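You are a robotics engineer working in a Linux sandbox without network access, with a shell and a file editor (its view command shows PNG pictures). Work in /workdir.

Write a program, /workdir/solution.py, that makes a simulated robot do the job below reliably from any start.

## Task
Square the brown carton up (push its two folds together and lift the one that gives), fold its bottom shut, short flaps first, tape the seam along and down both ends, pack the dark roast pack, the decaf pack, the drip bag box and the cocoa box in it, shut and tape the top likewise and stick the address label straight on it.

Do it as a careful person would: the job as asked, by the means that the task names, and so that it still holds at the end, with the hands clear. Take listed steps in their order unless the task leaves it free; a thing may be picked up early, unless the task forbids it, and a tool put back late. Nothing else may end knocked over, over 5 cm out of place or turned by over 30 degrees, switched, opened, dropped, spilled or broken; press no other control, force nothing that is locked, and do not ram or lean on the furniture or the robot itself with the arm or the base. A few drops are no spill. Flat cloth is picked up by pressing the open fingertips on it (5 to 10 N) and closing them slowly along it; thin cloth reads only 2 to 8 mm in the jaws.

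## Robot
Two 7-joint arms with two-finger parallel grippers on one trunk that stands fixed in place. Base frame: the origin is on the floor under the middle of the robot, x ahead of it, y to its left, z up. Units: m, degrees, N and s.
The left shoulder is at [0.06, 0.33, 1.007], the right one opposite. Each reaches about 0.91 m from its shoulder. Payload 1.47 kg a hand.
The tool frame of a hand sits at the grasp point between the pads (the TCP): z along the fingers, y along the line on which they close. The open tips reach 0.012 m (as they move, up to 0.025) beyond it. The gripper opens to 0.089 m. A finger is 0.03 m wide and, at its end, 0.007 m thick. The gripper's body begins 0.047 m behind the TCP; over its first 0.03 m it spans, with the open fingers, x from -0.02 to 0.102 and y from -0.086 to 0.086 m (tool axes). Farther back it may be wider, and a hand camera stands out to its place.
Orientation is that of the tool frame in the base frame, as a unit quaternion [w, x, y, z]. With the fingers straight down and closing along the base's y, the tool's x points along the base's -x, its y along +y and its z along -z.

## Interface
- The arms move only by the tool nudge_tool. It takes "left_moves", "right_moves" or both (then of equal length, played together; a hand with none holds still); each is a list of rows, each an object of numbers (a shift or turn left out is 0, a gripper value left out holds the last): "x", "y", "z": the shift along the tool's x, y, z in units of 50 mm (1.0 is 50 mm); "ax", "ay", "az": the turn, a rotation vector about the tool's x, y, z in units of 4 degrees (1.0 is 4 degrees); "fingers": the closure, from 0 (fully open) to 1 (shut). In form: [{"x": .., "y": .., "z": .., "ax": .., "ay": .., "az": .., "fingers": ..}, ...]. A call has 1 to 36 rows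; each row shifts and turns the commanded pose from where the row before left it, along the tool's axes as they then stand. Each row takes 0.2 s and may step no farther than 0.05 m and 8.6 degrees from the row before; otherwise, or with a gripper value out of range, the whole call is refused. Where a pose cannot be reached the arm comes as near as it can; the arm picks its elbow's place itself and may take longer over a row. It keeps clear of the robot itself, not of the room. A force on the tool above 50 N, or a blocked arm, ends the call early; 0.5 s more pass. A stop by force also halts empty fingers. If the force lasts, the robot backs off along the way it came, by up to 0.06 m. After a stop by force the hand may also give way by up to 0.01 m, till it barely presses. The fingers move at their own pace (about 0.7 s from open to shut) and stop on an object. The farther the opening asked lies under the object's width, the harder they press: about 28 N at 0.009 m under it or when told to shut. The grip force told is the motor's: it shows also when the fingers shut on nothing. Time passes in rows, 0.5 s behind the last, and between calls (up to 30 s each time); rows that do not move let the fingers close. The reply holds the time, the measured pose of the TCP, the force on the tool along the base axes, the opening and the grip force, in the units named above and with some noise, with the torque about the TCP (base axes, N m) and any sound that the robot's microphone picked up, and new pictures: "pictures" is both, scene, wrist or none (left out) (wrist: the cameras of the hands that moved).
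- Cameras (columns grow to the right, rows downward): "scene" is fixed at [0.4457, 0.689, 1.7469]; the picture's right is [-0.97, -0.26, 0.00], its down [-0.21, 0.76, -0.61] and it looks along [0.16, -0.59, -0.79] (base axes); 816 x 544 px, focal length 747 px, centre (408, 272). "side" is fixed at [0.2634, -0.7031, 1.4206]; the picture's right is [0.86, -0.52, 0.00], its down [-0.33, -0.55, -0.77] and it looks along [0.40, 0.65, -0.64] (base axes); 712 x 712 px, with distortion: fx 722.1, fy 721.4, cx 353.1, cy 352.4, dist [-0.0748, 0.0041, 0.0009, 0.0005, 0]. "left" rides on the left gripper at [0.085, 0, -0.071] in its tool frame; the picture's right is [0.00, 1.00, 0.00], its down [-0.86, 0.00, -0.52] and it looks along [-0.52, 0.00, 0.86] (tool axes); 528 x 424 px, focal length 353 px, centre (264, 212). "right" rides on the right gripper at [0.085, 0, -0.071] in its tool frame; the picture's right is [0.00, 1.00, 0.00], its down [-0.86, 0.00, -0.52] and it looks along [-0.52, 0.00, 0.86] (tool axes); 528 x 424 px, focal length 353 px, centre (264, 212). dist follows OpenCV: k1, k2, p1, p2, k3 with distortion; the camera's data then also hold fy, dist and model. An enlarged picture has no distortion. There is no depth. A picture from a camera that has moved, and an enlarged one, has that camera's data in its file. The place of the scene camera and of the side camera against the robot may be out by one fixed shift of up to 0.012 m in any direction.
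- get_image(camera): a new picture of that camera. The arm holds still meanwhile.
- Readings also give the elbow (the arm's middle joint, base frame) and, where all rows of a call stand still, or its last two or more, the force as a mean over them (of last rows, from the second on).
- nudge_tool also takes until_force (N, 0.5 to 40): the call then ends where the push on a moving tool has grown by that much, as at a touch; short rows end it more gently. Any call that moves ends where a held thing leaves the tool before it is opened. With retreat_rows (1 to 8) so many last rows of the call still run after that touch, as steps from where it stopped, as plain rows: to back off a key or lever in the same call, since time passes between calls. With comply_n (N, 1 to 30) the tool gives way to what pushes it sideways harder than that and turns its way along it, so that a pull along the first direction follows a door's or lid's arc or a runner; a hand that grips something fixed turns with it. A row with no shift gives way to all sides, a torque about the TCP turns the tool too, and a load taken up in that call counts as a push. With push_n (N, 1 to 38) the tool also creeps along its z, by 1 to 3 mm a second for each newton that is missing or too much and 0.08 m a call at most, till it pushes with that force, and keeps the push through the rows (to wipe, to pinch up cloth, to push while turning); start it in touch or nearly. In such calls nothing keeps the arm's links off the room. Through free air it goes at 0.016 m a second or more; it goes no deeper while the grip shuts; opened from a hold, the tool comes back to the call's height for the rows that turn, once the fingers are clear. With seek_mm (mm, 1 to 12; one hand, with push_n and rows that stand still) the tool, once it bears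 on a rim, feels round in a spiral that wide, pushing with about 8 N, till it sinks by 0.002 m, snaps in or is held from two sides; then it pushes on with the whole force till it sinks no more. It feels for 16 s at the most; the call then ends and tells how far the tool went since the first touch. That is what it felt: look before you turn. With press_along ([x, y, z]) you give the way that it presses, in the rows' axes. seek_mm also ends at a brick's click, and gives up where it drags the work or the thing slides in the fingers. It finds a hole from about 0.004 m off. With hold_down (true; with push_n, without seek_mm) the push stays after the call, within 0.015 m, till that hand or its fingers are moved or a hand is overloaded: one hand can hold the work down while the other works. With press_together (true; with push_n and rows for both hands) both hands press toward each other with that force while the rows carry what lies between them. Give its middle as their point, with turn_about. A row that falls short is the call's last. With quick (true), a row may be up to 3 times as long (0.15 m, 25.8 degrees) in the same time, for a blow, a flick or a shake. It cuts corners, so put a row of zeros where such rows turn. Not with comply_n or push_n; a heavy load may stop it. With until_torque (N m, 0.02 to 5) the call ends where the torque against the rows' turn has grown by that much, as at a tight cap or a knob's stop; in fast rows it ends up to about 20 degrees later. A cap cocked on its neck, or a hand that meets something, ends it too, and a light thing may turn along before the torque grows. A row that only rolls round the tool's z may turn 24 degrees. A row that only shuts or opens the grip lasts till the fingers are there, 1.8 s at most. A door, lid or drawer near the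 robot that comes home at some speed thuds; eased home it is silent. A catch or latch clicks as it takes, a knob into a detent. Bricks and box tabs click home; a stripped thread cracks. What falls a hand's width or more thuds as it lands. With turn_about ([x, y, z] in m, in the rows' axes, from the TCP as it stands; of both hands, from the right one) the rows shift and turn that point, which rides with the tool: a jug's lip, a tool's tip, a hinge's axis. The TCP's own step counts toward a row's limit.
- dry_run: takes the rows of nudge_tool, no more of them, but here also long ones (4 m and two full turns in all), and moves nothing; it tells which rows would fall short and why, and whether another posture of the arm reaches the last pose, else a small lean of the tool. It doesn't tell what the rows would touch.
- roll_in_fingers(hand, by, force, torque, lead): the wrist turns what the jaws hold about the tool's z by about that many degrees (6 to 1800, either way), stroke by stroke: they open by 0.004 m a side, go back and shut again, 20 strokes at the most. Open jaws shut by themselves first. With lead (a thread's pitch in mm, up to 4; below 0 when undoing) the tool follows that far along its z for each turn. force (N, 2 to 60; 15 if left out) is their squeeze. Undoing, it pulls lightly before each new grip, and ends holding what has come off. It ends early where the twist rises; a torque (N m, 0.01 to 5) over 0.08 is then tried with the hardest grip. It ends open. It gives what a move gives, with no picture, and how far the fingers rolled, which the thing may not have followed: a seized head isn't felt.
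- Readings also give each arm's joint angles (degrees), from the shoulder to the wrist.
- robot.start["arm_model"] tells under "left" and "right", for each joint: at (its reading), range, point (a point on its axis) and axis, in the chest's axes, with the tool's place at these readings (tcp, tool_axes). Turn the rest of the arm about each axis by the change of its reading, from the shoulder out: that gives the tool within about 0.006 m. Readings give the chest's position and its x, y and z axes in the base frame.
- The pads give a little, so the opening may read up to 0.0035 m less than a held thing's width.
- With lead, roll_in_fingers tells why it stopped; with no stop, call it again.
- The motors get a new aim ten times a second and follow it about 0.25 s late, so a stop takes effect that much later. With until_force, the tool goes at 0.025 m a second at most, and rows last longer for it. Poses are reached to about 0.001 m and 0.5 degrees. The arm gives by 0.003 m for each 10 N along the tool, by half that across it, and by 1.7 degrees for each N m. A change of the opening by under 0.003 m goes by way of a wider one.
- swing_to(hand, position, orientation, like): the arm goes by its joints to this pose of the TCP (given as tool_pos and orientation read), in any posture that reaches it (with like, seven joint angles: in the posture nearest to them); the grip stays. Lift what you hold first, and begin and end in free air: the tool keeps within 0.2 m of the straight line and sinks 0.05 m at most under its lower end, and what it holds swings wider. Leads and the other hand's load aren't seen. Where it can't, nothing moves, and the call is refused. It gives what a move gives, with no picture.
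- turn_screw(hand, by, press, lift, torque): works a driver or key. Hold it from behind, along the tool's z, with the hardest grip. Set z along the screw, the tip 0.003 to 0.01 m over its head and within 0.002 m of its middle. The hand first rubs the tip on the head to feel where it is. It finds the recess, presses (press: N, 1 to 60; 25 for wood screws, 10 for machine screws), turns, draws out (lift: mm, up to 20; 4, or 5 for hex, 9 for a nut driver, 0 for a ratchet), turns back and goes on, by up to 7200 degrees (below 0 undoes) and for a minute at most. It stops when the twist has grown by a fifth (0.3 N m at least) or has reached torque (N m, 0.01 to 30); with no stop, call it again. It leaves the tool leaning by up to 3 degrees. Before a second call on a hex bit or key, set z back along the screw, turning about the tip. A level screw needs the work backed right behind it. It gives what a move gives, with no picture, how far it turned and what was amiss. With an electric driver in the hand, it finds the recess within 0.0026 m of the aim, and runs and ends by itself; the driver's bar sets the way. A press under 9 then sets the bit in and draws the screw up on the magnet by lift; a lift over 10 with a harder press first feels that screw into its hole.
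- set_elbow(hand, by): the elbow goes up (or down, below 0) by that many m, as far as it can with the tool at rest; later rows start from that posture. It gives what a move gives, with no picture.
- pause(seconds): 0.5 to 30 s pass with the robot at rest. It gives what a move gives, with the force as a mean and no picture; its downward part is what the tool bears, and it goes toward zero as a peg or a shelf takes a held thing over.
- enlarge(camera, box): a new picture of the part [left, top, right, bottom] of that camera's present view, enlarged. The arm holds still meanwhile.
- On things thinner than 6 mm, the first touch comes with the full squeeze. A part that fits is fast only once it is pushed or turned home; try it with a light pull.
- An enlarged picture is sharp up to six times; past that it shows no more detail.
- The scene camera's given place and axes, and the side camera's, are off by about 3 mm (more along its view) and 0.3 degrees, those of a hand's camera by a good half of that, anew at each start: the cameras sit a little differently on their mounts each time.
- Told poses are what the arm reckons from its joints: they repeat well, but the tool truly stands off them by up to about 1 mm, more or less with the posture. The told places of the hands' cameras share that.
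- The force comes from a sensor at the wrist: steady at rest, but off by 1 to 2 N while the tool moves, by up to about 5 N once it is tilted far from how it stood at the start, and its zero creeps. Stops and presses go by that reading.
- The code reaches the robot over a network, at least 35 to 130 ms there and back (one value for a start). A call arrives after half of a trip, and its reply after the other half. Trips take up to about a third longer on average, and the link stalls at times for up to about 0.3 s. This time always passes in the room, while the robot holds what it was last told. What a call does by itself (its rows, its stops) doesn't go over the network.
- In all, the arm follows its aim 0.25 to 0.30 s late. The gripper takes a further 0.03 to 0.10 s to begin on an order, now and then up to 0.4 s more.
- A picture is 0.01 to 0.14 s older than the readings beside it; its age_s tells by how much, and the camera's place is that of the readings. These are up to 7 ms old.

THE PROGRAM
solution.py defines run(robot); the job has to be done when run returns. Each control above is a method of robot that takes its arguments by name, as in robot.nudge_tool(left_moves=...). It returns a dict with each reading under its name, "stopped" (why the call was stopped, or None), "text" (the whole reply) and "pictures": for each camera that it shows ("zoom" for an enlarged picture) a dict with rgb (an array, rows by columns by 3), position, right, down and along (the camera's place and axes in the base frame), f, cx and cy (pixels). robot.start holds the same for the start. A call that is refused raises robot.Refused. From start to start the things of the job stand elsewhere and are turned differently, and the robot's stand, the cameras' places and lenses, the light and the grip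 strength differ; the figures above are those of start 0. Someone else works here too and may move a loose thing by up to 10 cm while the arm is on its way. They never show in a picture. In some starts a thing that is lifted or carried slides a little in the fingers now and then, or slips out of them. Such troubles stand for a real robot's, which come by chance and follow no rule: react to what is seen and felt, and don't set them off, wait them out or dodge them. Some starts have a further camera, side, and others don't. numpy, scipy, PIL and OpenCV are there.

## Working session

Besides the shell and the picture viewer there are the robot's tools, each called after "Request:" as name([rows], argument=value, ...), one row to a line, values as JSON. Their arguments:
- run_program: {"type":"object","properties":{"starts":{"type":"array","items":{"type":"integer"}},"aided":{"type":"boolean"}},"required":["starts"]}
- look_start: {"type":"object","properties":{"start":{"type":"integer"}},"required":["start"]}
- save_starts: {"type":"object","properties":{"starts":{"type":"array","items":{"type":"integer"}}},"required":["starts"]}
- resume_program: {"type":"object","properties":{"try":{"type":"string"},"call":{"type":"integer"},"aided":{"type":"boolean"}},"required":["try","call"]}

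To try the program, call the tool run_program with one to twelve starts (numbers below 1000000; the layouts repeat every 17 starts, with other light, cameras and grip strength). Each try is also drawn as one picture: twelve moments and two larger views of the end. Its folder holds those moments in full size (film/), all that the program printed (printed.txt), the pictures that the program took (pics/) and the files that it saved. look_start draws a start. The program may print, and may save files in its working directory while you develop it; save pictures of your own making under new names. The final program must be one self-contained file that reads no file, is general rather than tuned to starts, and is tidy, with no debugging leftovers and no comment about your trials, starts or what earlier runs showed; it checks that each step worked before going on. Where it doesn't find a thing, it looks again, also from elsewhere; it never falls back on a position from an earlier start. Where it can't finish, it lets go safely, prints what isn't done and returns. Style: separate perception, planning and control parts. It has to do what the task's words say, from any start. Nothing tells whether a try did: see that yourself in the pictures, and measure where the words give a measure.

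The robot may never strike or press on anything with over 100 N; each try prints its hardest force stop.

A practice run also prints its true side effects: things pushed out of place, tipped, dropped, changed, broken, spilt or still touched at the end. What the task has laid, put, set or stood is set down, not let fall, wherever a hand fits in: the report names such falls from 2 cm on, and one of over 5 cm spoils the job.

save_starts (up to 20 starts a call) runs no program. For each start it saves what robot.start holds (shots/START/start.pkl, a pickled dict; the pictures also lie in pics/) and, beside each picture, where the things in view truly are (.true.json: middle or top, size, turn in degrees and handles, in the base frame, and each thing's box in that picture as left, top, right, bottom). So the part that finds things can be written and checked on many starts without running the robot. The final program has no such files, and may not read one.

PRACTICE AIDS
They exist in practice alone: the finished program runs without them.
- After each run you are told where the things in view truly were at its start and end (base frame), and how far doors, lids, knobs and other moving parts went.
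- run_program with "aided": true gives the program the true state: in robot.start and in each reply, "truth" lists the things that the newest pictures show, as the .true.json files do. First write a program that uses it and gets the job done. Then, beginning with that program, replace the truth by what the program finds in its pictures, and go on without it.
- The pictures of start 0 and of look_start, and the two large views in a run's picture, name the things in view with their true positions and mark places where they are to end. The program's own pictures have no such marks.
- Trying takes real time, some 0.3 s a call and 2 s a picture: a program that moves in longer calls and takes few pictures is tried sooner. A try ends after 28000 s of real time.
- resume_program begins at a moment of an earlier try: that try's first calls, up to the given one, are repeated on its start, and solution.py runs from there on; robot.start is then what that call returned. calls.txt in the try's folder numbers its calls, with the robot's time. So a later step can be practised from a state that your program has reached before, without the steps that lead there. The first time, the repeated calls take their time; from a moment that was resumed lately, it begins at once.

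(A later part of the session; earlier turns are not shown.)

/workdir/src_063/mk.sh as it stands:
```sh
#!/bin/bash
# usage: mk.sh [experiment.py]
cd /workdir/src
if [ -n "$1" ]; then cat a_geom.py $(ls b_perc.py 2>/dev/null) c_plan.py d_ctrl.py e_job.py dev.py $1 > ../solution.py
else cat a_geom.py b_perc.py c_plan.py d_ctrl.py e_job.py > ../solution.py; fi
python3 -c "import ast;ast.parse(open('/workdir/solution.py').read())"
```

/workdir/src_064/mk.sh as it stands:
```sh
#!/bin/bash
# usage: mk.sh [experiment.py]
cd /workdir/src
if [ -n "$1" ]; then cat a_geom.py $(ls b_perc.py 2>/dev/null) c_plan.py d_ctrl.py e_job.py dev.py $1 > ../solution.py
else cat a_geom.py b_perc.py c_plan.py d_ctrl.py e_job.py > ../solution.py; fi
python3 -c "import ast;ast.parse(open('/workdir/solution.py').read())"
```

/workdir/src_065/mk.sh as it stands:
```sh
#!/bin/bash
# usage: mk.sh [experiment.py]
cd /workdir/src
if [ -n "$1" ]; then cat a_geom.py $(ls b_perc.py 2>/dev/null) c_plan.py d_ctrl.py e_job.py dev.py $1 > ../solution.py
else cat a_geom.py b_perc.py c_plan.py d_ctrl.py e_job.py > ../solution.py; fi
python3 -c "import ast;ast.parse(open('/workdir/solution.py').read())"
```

View /tmp/a.png

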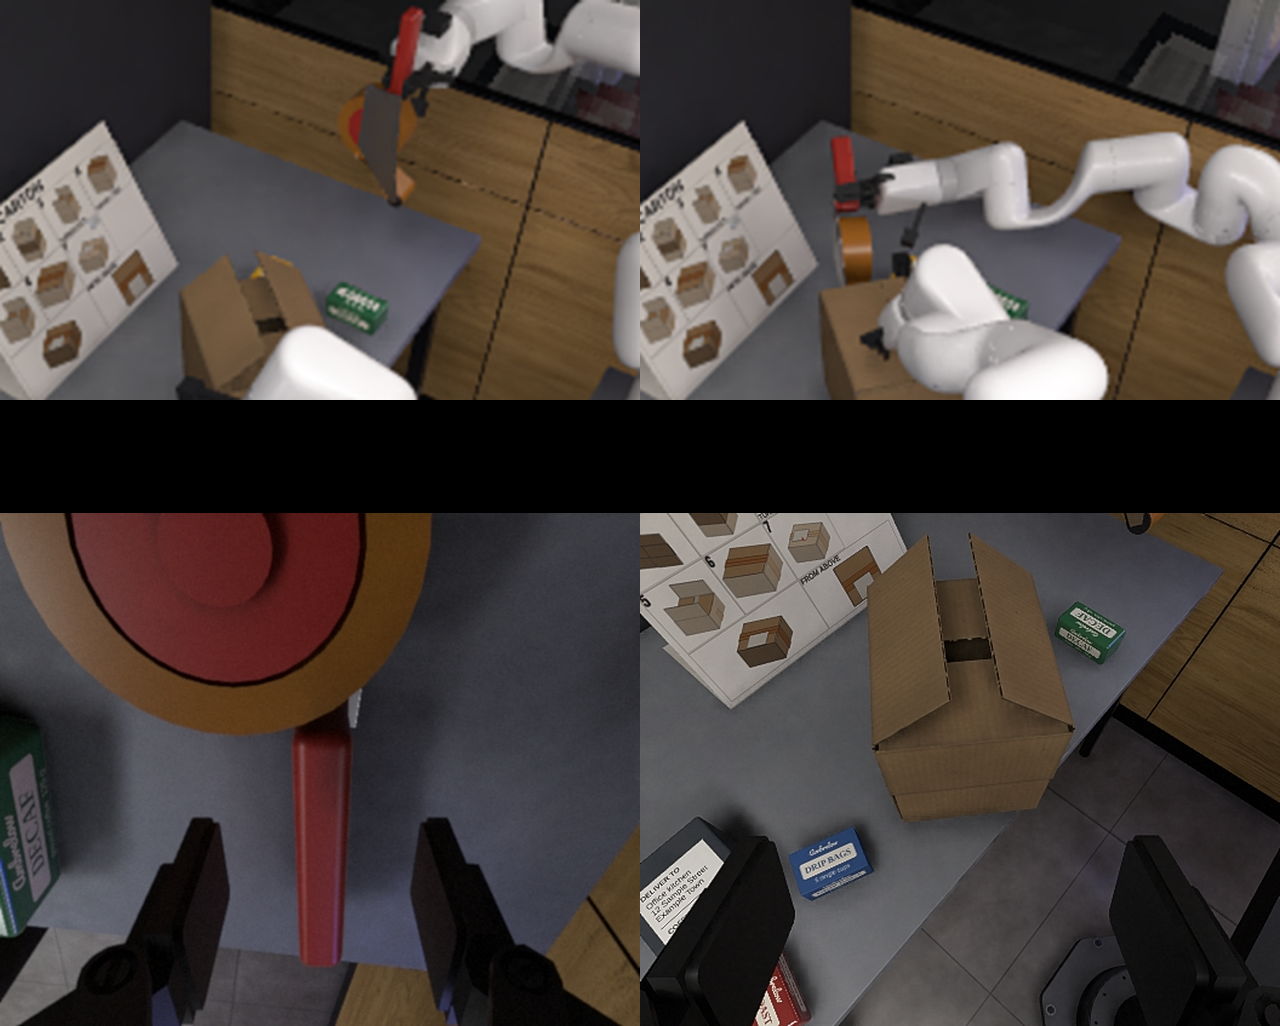

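```bash
cd /workdir; wc -l src/*.py; cat src/mk.sh
```

```text
   152 src/a_geom.py
   376 src/b_perc.py
   507 src/c_plan.py
   174 src/d_ctrl.py
    89 src/dev.py
   696 src/e_job.py
    11 src/x1.py
    26 src/x10.py
     1 src/x11.py
    12 src/x2.py
    11 src/x3.py
    19 src/x4.py
     7 src/x5.py
    11 src/x6.py
     8 src/x7.py
     8 src/x8.py
    25 src/x9.py
  2133 total
#!/bin/bash
# usage: mk.sh [experiment.py]   (lines marked '#N ' are dev-only notes)
cd /workdir/src
if [ -n "$1" ]; then cat a_geom.py b_perc.py c_plan.py d_ctrl.py e_job.py dev.py $1 | sed 's/^\( *\)#N /\1/' > ../solution.py
else cat a_geom.py b_perc.py c_plan.py d_ctrl.py e_job.py | sed '/^ *#N /d' > ../solution.py; fi
python3 -c "import ast;ast.parse(open('/workdir/solution.py').read())"
```

```bash
cd /workdir; cat src/a_geom.py
```

```text
"""Erect a carton, tape its bottom, pack four goods in it, tape its top and label it.

The parts, in order: measures and geometry, perception, planning, control, looking, and the job.
Lengths are in metres, angles in degrees, forces in newtons, and places in the base frame.
"""
import math
import re
from contextlib import suppress
from copy import copy
from functools import partial

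import cv2
import numpy as np
from scipy.optimize import least_squares
from scipy.spatial.transform import Rotation

# ----------------------------------------------------------------------------------------------
# Measures and geometry
# ----------------------------------------------------------------------------------------------
X, Y, Z = np.eye(3)
SIGNS = np.array([[i, j, k] for i in (-1, 1) for j in (-1, 1) for k in (-1, 1)])
RING = np.array([[-1, -1, 0], [1, -1, 0], [1, 1, 0], [-1, 1, 0]])
HANDS = ('left', 'right')
SIDE = {'left': 1, 'right': -1}
TABLE, TABLE_EDGE = 0.74, 0.49

LONG, SHORT, FLAP, CARD = 0.22, 0.19, 0.095, 0.0035     # inner wall lengths, flap depth, thickness
LONG_HINGE, SHORT_HINGE = 0.056, 0.052                  # heights of the flaps' creases over mid-wall
END, FLANK = LONG / 2 + CARD, SHORT / 2 + CARD          # outer faces, from the carton's middle
LID, RIM = LONG_HINGE + CARD / 2, LONG_HINGE + FLAP     # a shut and an open end, from the middle

GOODS = {'dark roast pack': (0.100, 0.055, 0.044), 'decaf pack': (0.100, 0.055, 0.044),
         'drip bag box': (0.085, 0.055, 0.040), 'cocoa box': (0.075, 0.050, 0.042)}
LABEL_LENGTH, LABEL_WIDTH, FEEDER_TOP = 0.110, 0.092, 0.815

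# The gun's frame lies in the axis of its roll: x toward the nose, z up as it lies.
GUN_GRIP = np.array([-0.079, -0.026, 0.006])
GUN_ROLLER = np.array([0.106, -0.059, 0.001])
GUN_MIDDLE, ROLLER_RADIUS = TABLE + 0.029, 0.012

FULL_WIDTH, TIP = 0.0888, 0.0245                        # open jaws; shut fingertips beyond the TCP
TIP_CORNERS = np.array([[i * x, j * y, z] for x, y, z in ((0.016, 0.006, TIP), (0.008, 0.013, 0.015))
                        for i in (-1, 1) for j in (-1, 1)])
CAMERA_POINT = np.array([0.085, 0.0, -0.071])           # a hand's camera, in the tool frame
CAMERA_AXES = np.array([[0.0, 1.0, 0.0], [-0.855, 0.0, -0.519], [-0.519, 0.0, 0.855]]).T


class Trouble(Exception):
    """A step did not go as it should."""


class OutOfReach(Trouble):
    """An arm has fallen short of its pose."""


def cos(degrees):
    return math.cos(math.radians(degrees))


def sin(degrees):
    return math.sin(math.radians(degrees))


def unit(v):
    return np.asarray(v, float) / np.linalg.norm(v)


def wrap(degrees, period=360):
    return (degrees + period / 2) % period - period / 2


def heading(azimuth):
    return np.array([cos(azimuth), sin(azimuth), 0.0])


def azimuth_of(v):
    return math.degrees(math.atan2(v[1], v[0]))


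def rot(axis, degrees):
    return Rotation.from_rotvec(unit(axis) * math.radians(degrees)).as_matrix()


def frame(z, x):
    """The axes (as columns) with this z and with x as near as can be to the one given."""
    z = unit(z)
    x = unit(x - z * (x @ z))
    return np.column_stack([x, np.cross(z, x), z])


def ramp(value, *knots):
    """The piecewise straight function through the (input, output) knots."""
    return float(np.interp(value, *zip(*knots)))


def sweep(start, end, step):
    """Values after start up to end, no farther apart than step."""
    return np.linspace(start, end, 1 + max(1, math.ceil(abs(end - start) / step)))[1:]


def tip_length(width):
    """How far the fingertips reach beyond the TCP at this opening."""
    return TIP + 0.070 * width - 2.364 * width ** 2


class Place:
    """Where a thing is: a point of it and its axes, turned by yaw, pitched about y, rolled about x."""

    def __init__(self, point, yaw, pitch=0.0, roll=0.0):
        self.point, self.yaw, self.pitch = np.array(point, float), float(yaw), float(pitch)
        self.axes = Rotation.from_euler('ZYX', (yaw, pitch, roll), degrees=True).as_matrix()
        self.x, self.y, self.z = self.axes.T

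    def at(self, x=0.0, y=0.0, z=0.0):
        return self.point + self.axes @ (x, y, z)

    def lifted(self, height):
        return Place(self.point + height * Z, self.yaw, self.pitch)

    def gap_to(self, other):
        return float(np.linalg.norm((self.point - other.point)[:2]))


class Block(Place):
    """A box round a place, of this length, width and height."""

    def __init__(self, point, yaw, size):
        super().__init__(point, yaw)
        self.size = np.array(size, float)
        self.top = self.point[2] + self.size[2] / 2

    @classmethod
    def standing(cls, point, yaw, size):
        return cls((point[0], point[1], TABLE + size[2] / 2), yaw, size)

    def moved(self, shift):
        return Block(self.point + shift, self.yaw, self.size)

    def corners(self):
        return self.point + (SIGNS * self.size / 2) @ self.axes.T

    def outline(self):
        """Points round its foot."""
        edges = np.concatenate([np.linspace(a, b, 8, endpoint=False) for a, b in zip(RING, np.roll(RING, -1, 0))])
        return self.point * (1, 1, 0) + (edges * self.size / 2) @ self.axes.T + (TABLE + 0.003) * Z

    def distance(self, points):
        """How far the nearest of the points stays from it."""
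        return float((np.abs((points - self.point) @ self.axes) - self.size / 2).max(-1).min())

    def clearance(self, other):
        return min(self.distance(other.outline()), other.distance(self.outline()))
```

```bash
cd /workdir; cat src/b_perc.py
```

```text
# ----------------------------------------------------------------------------------------------
# Perception: things are found by colour, and placed by fitting the outline of a model of them
# ----------------------------------------------------------------------------------------------
# Each colour: its hue, how far the hue may be off, and the least and the most saturation.
COLOURS = {'card': (32, 8, 0.27, 0.62), 'tape': (29, 7, 0.58, 1.0), 'carton': (31, 8, 0.27, 1.0),
           'red': (3, 13, 0.2, 1.0), 'green': (136, 32, 0.16, 1.0), 'blue': (217, 16, 0.3, 1.0),
           'yellow': (42, 5.5, 0.52, 1.0), 'gun': (13, 23, 0.56, 1.0)}
GOOD_COLOURS = dict(zip(GOODS, ('red', 'green', 'blue', 'yellow')))


class View:
    """A picture from a hand's camera. Grey is how the table looks to that camera."""

    def __init__(self, picture, width, grey=None):
        self.eye, self.focal = np.array(picture['position']), picture['f']
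        self.axes = np.column_stack([picture[name] for name in ('right', 'down', 'along')])
        self.centre = np.array([picture['cx'], picture['cy']]) - 0.5
        rgb = cv2.GaussianBlur(np.asarray(picture['rgb'], np.float32), (0, 0), 0.8)
        self.clear = self._past_fingers(rgb.shape[:2], width)
        self.grey = self._table_grey(rgb) if grey is None else grey
        self.rgb = (rgb / self.grey).astype(np.float32)
        self.hue, self.saturation, self.value = cv2.split(cv2.cvtColor(self.rgb, cv2.COLOR_RGB2HSV))
        self.shares = {}

    def _past_fingers(self, shape, width):
        clear = np.ones(shape, np.uint8)
        outline = [(-0.002, tip_length(width) + 0.003), (0.016, tip_length(width) + 0.003), (0.032, -0.012),
                   (0.05, -0.045), (-0.012, -0.045)]
        for side in (-1, 1):
            points = [(x, side * (width / 2 + y), z) for x in (-0.02, 0.02) for y, z in outline]
            rays = (points - CAMERA_POINT) @ CAMERA_AXES
            pixels = rays[:, :2] / rays[:, 2:] * self.focal + self.centre
            cv2.fillConvexPoly(clear, cv2.convexHull(pixels.astype(np.int32)), 0)
        return clear

    def _table_grey(self, rgb):
        spots = [(x, y, TABLE) for x in np.linspace(0.52, 0.84, 17) for y in np.linspace(-0.6, 0.55, 58)]
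        pixels = self.project(np.array(spots))
        colours = self.sample(rgb, pixels[self.shows(pixels)])
        return np.median(colours[np.ptp(colours, axis=1) < 0.27 * colours.max(1)], 0)

    def without(self, points):
        """The view but for the part that a convex thing with these corners hides."""
        view = copy(self)
        view.clear = cv2.fillConvexPoly(self.clear.copy(), cv2.convexHull(self.project(points).astype(np.int32)), 0)
        return view

    def project(self, points):
        rays = (points - self.eye) @ self.axes
        return rays[..., :2] / np.maximum(rays[..., 2:], 0.01) * self.focal + self.centre

    def on_plane(self, pixels, height):
        rays = np.column_stack([(pixels - self.centre) / self.focal, np.ones(len(pixels))]) @ self.axes.T
        return self.eye + rays * (height - self.eye[2]) / np.minimum(rays[:, 2:], -0.01)

    @staticmethod
    def sample(image, pixels):
        shape = pixels.shape[:-1] + image.shape[2:]
        if not pixels.size:
            return np.zeros(shape)
        maps = pixels.astype(np.float32).reshape(len(pixels), -1, 2)
        return cv2.remap(image, maps, None, cv2.INTER_LINEAR).reshape(shape)

    def shows(self, pixels):
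        return self.sample(self.clear, pixels) > 0

    def share(self, colour):
        """How much each pixel is of this colour, from 0 to 1."""
        if colour not in self.shares:
            if colour == 'white':
                margins = [(self.value - 1.4) / 0.5, (0.2 - self.saturation) / 0.1]
            else:
                hue, spread, least, most = COLOURS[colour]
                margins = [(1 - np.abs(wrap(self.hue - hue)) / spread) * 2, (self.saturation - least) / 0.14,
                           (most + 0.05 - self.saturation) / 0.1, (self.value - 0.1) / 0.1]
            self.shares[colour] = (np.clip(np.min(margins, 0) + 0.5, 0, 1) * self.clear).astype(np.float32)
        return self.shares[colour]

    def cover(self, colour, points):
        """The share of this colour at those of the points that the view shows."""
        pixels = self.project(np.array(points))
        return self.sample(self.share(colour), pixels[self.shows(pixels)])

    def patches(self, colour, height, least, most, thinnest=1):
        """The patches of a colour over the table, each as points at this height, that have an
        area between least and most; the largest come first. Thinnest is in pixels."""
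        mask = cv2.morphologyEx((self.share(colour) > 0.5).astype(np.uint8), cv2.MORPH_CLOSE, np.ones((3, 3), np.uint8))
        mask = cv2.morphologyEx(mask, cv2.MORPH_OPEN, np.ones((thinnest, thinnest), np.uint8))
        found = []
        for contour in cv2.findContours(mask, cv2.RETR_EXTERNAL, cv2.CHAIN_APPROX_SIMPLE)[0]:
            if len(contour) > 3:
                points = self.on_plane(cv2.convexHull(contour)[:, 0], height)
                area, (x, y, _) = cv2.contourArea(points[:, :2].astype(np.float32)), points.mean(0)
                if least < area < most and 0.42 < x < 1.02 and abs(y) < 0.76:
                    found.append((area, points))
        return [points for _, points in sorted(found, key=lambda patch: -patch[0])[:4]]


def bounds(points):
    """The middle, and the azimuth of the long side, of the least rectangle round level points."""
    middle, (first, second), angle = cv2.minAreaRect((points[:, :2] * 1000).astype(np.float32))
    return middle[0] / 1000, middle[1] / 1000, angle + (90 if second > first else 0)


def outline_samples(view, solids):
    """Spots along the common outline of convex solids: the weights that make each of them from
    the solids' corners, and the outward normals in the picture."""
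    corners = view.project(np.concatenate(solids))
    firsts = np.cumsum([0] + [len(solid) for solid in solids])
    hulls = [first + cv2.convexHull(corners[first:last].astype(np.float32), returnPoints=False)[:, 0]
             for first, last in zip(firsts, firsts[1:])]
    edges = [(corners[hull], np.roll(corners[hull], -1, 0) - corners[hull]) for hull in hulls]
    outward = [along[:, ::-1] * (1, -1) / (1e-9 + np.linalg.norm(along, axis=1)[:, None]) for _, along in edges]
    weights, normals, identity = [], [], np.eye(len(corners))
    spacing = max(3, np.ptp(np.clip(corners, 0, 530), axis=0).max() / 40)
    for hull, (_, along), out in zip(hulls, edges, outward):
        for start, end, length, normal in zip(hull, np.roll(hull, -1), np.linalg.norm(along, axis=1), out):
            count = min(100, round(length / spacing))
            t = (np.arange(count)[:, None] + 0.5) / max(count, 1)
            weights.append((1 - t) * identity[start] + t * identity[end])
            normals.append(np.tile(normal, (count, 1)))
    weights, normals = np.concatenate(weights), np.concatenate(normals)
    pixels = view.project(weights @ np.concatenate(solids))
    keep = view.shows(pixels + 4 * normals) & view.shows(pixels - 4 * normals)
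    for (starts, _), out in zip(edges, outward):
        for beyond in (1.5, 4):
            keep &= ((pixels + beyond * normals) @ out.T - (starts * out).sum(1)).max(1) > 0
    return weights[keep], normals[keep], pixels[keep]


def edge_offsets(view, colour, pixels, normals, reach):
    """How far along each normal the colour ends, and whether it clearly does."""
    steps = np.arange(-reach - 3, reach + 4)
    lines = pixels[:, None] + steps[:, None] * normals[:, None]
    share, rgb = view.sample(view.share(colour), lines), np.sqrt(view.sample(view.rgb, lines))
    fall = (share[:, :-6] + share[:, 1:-5] - share[:, 5:-1] - share[:, 6:]) / 2
    change = np.linalg.norm(rgb[:, 2:] - rgb[:, :-2], axis=2)
    strength = np.maximum(fall, 0) * np.sqrt(change[:, 2:-2]) * view.shows(lines[:, 6:])
    rows, best = np.arange(len(pixels)), (strength / (1 + (steps[3:-3] / reach) ** 2 / 2)).argmax(1)
    before, peak, after = (change[rows, best + k] for k in (1, 2, 3))
    fine = np.clip((after - before) / np.maximum(2 * (2 * peak - before - after), 1e-3), -1, 1)
    return best - reach + fine, (fall[rows, best] > 0.35) & (strength[rows, best] > 0)


def fit_outline(views, colour, model, start, slack, reaches=(10, 5, 3)):
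    """Move the model's values from start until its outline follows the colour's edge; slack is how
    far each may be off. Gives the values and the share of the outline that is borne out."""
    start, slack = np.array(start, float), np.array(slack, float)
    values, change, support = start, np.zeros(len(start)), 0.0
    for reach in reaches:
        marks, count = [], 0
        for view in views:
            weights, normals, pixels = outline_samples(view, model(values))
            count += len(pixels)
            if len(pixels):
                offsets, clear = edge_offsets(view, colour, pixels, normals, reach)
                marks.append((view, weights[clear], normals[clear], (pixels + offsets[:, None] * normals)[clear]))
        if sum(len(mark[1]) for mark in marks) < 20:
            return values, 0.0

        def misses(scaled):
            moved = np.concatenate(model(start + scaled * slack))
            return np.concatenate([((view.project(weights @ moved) - edges) * normals).sum(1)
                                   for view, weights, normals, edges in marks] + [scaled])

        fit = least_squares(misses, change, loss='cauchy', f_scale=reach / 3, max_nfev=10)
        values, change = start + fit.x * slack, fit.x
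        corners = np.concatenate(model(values))
        allowed = np.concatenate([1.0 + 0.0025 * view.focal / np.linalg.norm(weights @ corners - view.eye, axis=1)
                                  for view, weights, _, _ in marks])
        support = float((np.abs(fit.fun[:-len(start)]) < allowed).sum() / count)
    return values, support


def best_fit(fits, least):
    """The values of the best of several fits, or None if even that is poor."""
    values, support = max(fits, key=lambda fit: fit[1], default=(None, 0))
    return values if support > least else None


PLACE_SLACK = (0.05, 0.05, 40)


def find_block(views, colour, size, height, starts, rounding=0.0):
    def model(values):
        return [Block((*values[:2], height), values[2], np.subtract(size, rounding)).corners()]

    fits = [fit_outline(views, colour, model, start, PLACE_SLACK) for start in starts]
    return [(Block((*values[:2], height), values[2], size), support) for values, support in fits]


def flat_solids(values):
    """The flat carton: its walls, the flaps on its left and the thicker ones on its right."""
    flat = Place((*values[:2], TABLE), values[2])
    return [Block(flat.at(0, y, z), flat.yaw, size).corners()
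            for y, z, size in ((-0.0015, 0.004, (2 * LONG_HINGE, 0.411, 0.006)), (0.0997, 0.004, (0.301, 0.199, 0.006)),
                               (-0.0967, 0.008, (0.302, 0.213, 0.008)))]


def find_flat(views):
    patches = [patch for view in views for patch in view.patches('card', TABLE + 0.008, 0.02, 0.2, 21)
               if patch[:, 0].mean() > TABLE_EDGE and abs(patch[:, 1].mean()) < 0.5]
    if not patches:
        return None
    starts = [bounds(points) for points in [np.concatenate(patches)] + patches]
    values = best_fit([fit_outline(views, 'card', flat_solids, (x, y, wrap(yaw, 90)), PLACE_SLACK)
                       for x, y, yaw in starts], 0.6)
    return None if values is None else Block.standing(values, values[2], (2 * RIM, LONG + SHORT + CARD, 0.012))


def find_good(views, name, near=None, floors=(TABLE,)):
    """The good, on whichever face it lies; most likely it is as expected or on its broad face."""
    colour, (length, width, height) = GOOD_COLOURS[name], GOODS[name]
    rounding = (0.0035, 0.0025, 0.001) if 'pack' in name else 0.001
    starts = [bounds(patch) for view in views for patch in view.patches(colour, floors[0] + 0.03, 0.0015, 0.03)]
    starts = [(x, y, yaw + turn) for x, y, yaw in starts for turn in (0, 60, 120)]
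    guesses = [] if near is None else [(near.size, near.point[2], [(*near.point[:2], near.yaw)], 0.15)]
    for size, bonus in (((length, width, height), 0.1), ((length, height, width), 0), ((width, height, length), 0)):
        guesses += [(size, floor + size[2] / 2, starts, bonus) for floor in floors]
    fits = []
    for *guess, bonus in guesses:
        if best_fit(fits, 0.87) is None:
            fits += [(good, support + bonus) for good, support in find_block(views, colour, *guess, rounding)]
    return best_fit(fits, 0.65)


def find_label(views, height=FEEDER_TOP):
    """The label, lying level at this height; its x points away from the robot."""
    starts = [bounds(patch) for view in views for patch in view.patches('white', height, 0.007, 0.014)]
    label = best_fit(find_block(views, 'white', (LABEL_LENGTH, LABEL_WIDTH, 0.0004), height, starts), 0.6)
    return None if label is None else Place(label.point, wrap(label.yaw, 180))


DISC = np.array([heading(azimuth) for azimuth in range(0, 360, 15)])
GUN_HANDLE = Block((-0.124, GUN_GRIP[1], 0), 0, (0.128, 0.02, 0.03))


def gun_solids(values):
    """The red parts of a gun that lies on its side plate: the hub of its roll and its handle."""
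    gun = Place((*values[:2], GUN_MIDDLE), values[2])
    return [0.0376 * DISC + gun.at(-0.0018, 0.0011, 0.028), gun.point + GUN_HANDLE.corners() @ gun.axes.T]


def find_gun(views, near=None):
    starts = [] if near is None else [(*near.point[:2], near.yaw)]
    for view in views:
        for patch in view.patches('red', GUN_MIDDLE + 0.028, 0.003, 0.006):
            places = [Place((*bounds(patch)[:2], GUN_MIDDLE + 0.015), yaw) for yaw in range(-180, 180, 6)]
            handles = [[place.at(x, GUN_GRIP[1]) for x in sweep(-0.06, -0.18, 0.01)] for place in places]
            gun = places[np.argmax([view.cover('red', handle).sum() for handle in handles])]
            starts.append((*gun.point[:2], gun.yaw))
    values = best_fit([fit_outline(views, 'red', gun_solids, start, PLACE_SLACK) for start in starts], 0.6)
    return None if values is None else Place((*values[:2], GUN_MIDDLE), values[2])


# How the gun can come to rest: the height of its roll's middle, its pitch and its roll.
GUN_RESTS = ((0.029, 0, 0), (0.027, 0, 180), (0.054, -21, -90), (0.054, 50, -90), (0.058, -7, 90))
GUN_PARTS = [np.concatenate([middle + radius * DISC + side * 0.024 * Z for side in (-1, 1)])
             for middle, radius in ((0 * X, 0.054), (GUN_ROLLER, ROLLER_RADIUS))] + [GUN_HANDLE.corners()]
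PLATE_CORNERS = np.array([(x, y, -0.028) for x, y in ((-0.074, 0.018), (0.033, 0.015), (0.118, -0.06), (-0.074, -0.04))])


def find_fallen_gun(views):
    """The gun however it lies, from its roll, its roller and its handle."""
    def model(values):
        gun = Place(values[:3], *values[3:])
        return [gun.point + part @ gun.axes.T for part in GUN_PARTS]

    def handle_seen(gun):
        return sum(view.cover('red', [gun.at(x, GUN_GRIP[1]) for x in sweep(-0.08, -0.18, 0.01)]).sum() for view in views)

    def fit(start):
        slack = 0.05, 0.05, 0.01, 40, 8, 8
        values, _ = fit_outline(views, 'gun', model, start, slack, (24, 12))
        gun = Place(values[:3], *values[3:])
        plate = gun.point + PLATE_CORNERS @ gun.axes.T
        past_plate = [view.without(plate) if (view.eye - plate[0]) @ gun.z < 0 else view for view in views]
        return fit_outline(past_plate, 'gun', model, values, slack, (8, 5, 3))

    starts = []
    for height, *turns in GUN_RESTS:
        rolls = [bounds(patch)[:2] for view in views for patch in view.patches('gun', TABLE + height, 0.004, 0.04, 15)]
        tries = [(x, y, TABLE + height, yaw, *turns) for x, y in rolls for yaw in range(-180, 180, 8)]
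        starts += sorted(tries, key=lambda values: -handle_seen(Place(values[:3], *values[3:])))[:4]
    values = best_fit(map(fit, starts), 0.62)
    return None if values is None else Place(values[:3], *values[3:])


class Shape:
    """A state of the carton: the height of its middle, the angle of its lower flaps, and those of
    the upper ones (the left long, the right long and both short flaps)."""

    SLACK = {0: 2, 51: 8, 90: 0}        # how far a flap that is open, sprung back or shut may be off

    def __init__(self, middle, lower, left, right, short, lying=False):
        self.middle, self.lower, self.lying = TABLE + middle, lower, lying
        self.upper = left, right, short, short
        self.slack = [self.SLACK[angle] for angle in self.upper]

    def solids(self, values):
        x, y, yaw, skew = values[:4]
        if self.lying:
            short, axis = heading(yaw + 90), -heading(yaw)
            long = Z * cos(skew) - short * sin(skew)
        else:
            long, short, axis = heading(yaw), heading(yaw + 90 + skew), Z
        middle = np.array([x, y, self.middle])
        solids = [middle + SIGNS @ (long * END, short * FLANK, axis * LONG_HINGE)]
        walls = [(side * out, along * (length / 2 - 0.002), side * out * (across + CARD) / 2, hinge)
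                 for out, along, length, across, hinge in ((short, long, LONG, SHORT, LONG_HINGE),
                                                           (long, short, SHORT, LONG, SHORT_HINGE)) for side in (1, -1)]
        for up, angles in ((axis, values[4:]), (-axis, [self.lower] * 4)):
            for (out, half, wall, hinge), angle in zip(walls, angles):
                flap = (up * cos(angle) - out * sin(angle)) * FLAP / 2
                face = (up * sin(angle) + out * cos(angle)) * CARD / 2
                solids.append(middle + wall + up * hinge + flap + SIGNS @ (half, flap, face))
        return solids


class Opening:
    """The bottom or the top of the carton: the shapes that it goes through while it faces up."""

    def __init__(self, name, middle, lower):
        self.name = name
        self.open, self.half_folded = Shape(middle, lower, 0, 0, 0), Shape(middle, lower, 0, 51, 90)
        self.folded, self.shut = Shape(middle, lower, 51, 51, 90), Shape(middle, lower, 90, 90, 90)


TUBE = Shape(END, 0, 0, 0, 0, lying=True)
BOTTOM, TOP = Opening('bottom', RIM, 0), Opening('top', LID, 90)


class Carton(Place):
    """The carton as seen: skew is how far its walls are off square, and flaps holds the angle of
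    the upper long flap on each hand's side."""

    def __init__(self, shape, values):
        super().__init__((*values[:2], shape.middle), values[2], -90 if shape.lying else 0)
        self.shape, self.skew, self.flaps = shape, values[3], dict(zip(HANDS, values[4:]))


def find_carton(views, guesses):
    """The carton, from guesses (shape, place) of which the first is the likeliest."""
    fits = []
    for shift in [0 * X] + [0.07 * heading(azimuth) for azimuth in range(0, 360, 60)]:
        for rank, (shape, near) in enumerate(guesses):
            start, slack = (*(near.point + shift)[:2], near.yaw, 0, *shape.upper), (0.05, 0.05, 20, 10, *shape.slack)
            values, support = fit_outline(views, 'carton', shape.solids, start, slack, (30, 16, 8, 4, 3))
            fits.append((Carton(shape, values), support - 0.08 * (rank > 0)))
        if best_fit(fits, 0.78) is not None:
            break
    return best_fit(fits, 0.55)


CLEAR_TAPE, FAINT_TAPE = 0.2, 0.025      # least contrasts of tape, and of tape seen under glare


def strip_contrast(view, start, end, across):
    """How much a strip differs in tint from the card on both sides of it, in its poorest third."""
    def tint(offset):
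        logs = np.log(view.sample(view.rgb, view.project(np.linspace(start, end, 24) + offset * across)) + 0.02)
        return (logs - logs.mean(1, keepdims=True)).reshape(3, 8, 3).mean(1)

    card = (tint(-0.045) + tint(0.045)) / 2
    return min(np.linalg.norm(tint(offset) - card, axis=1).min() for offset in (-0.008, 0.008))


def tape_on_seam(box, view):
    return strip_contrast(view, box.at(-0.1, 0, LID), box.at(0.1, 0, LID), box.y)


def tape_on_leg(box, view, end, up=1):
    """The contrast of tape on an end wall, next to its upper or lower edge."""
    return strip_contrast(view, box.at(end * END, 0, up * (LID - 0.014)), box.at(end * END, 0, up * (LID - 0.036)), box.y)
```

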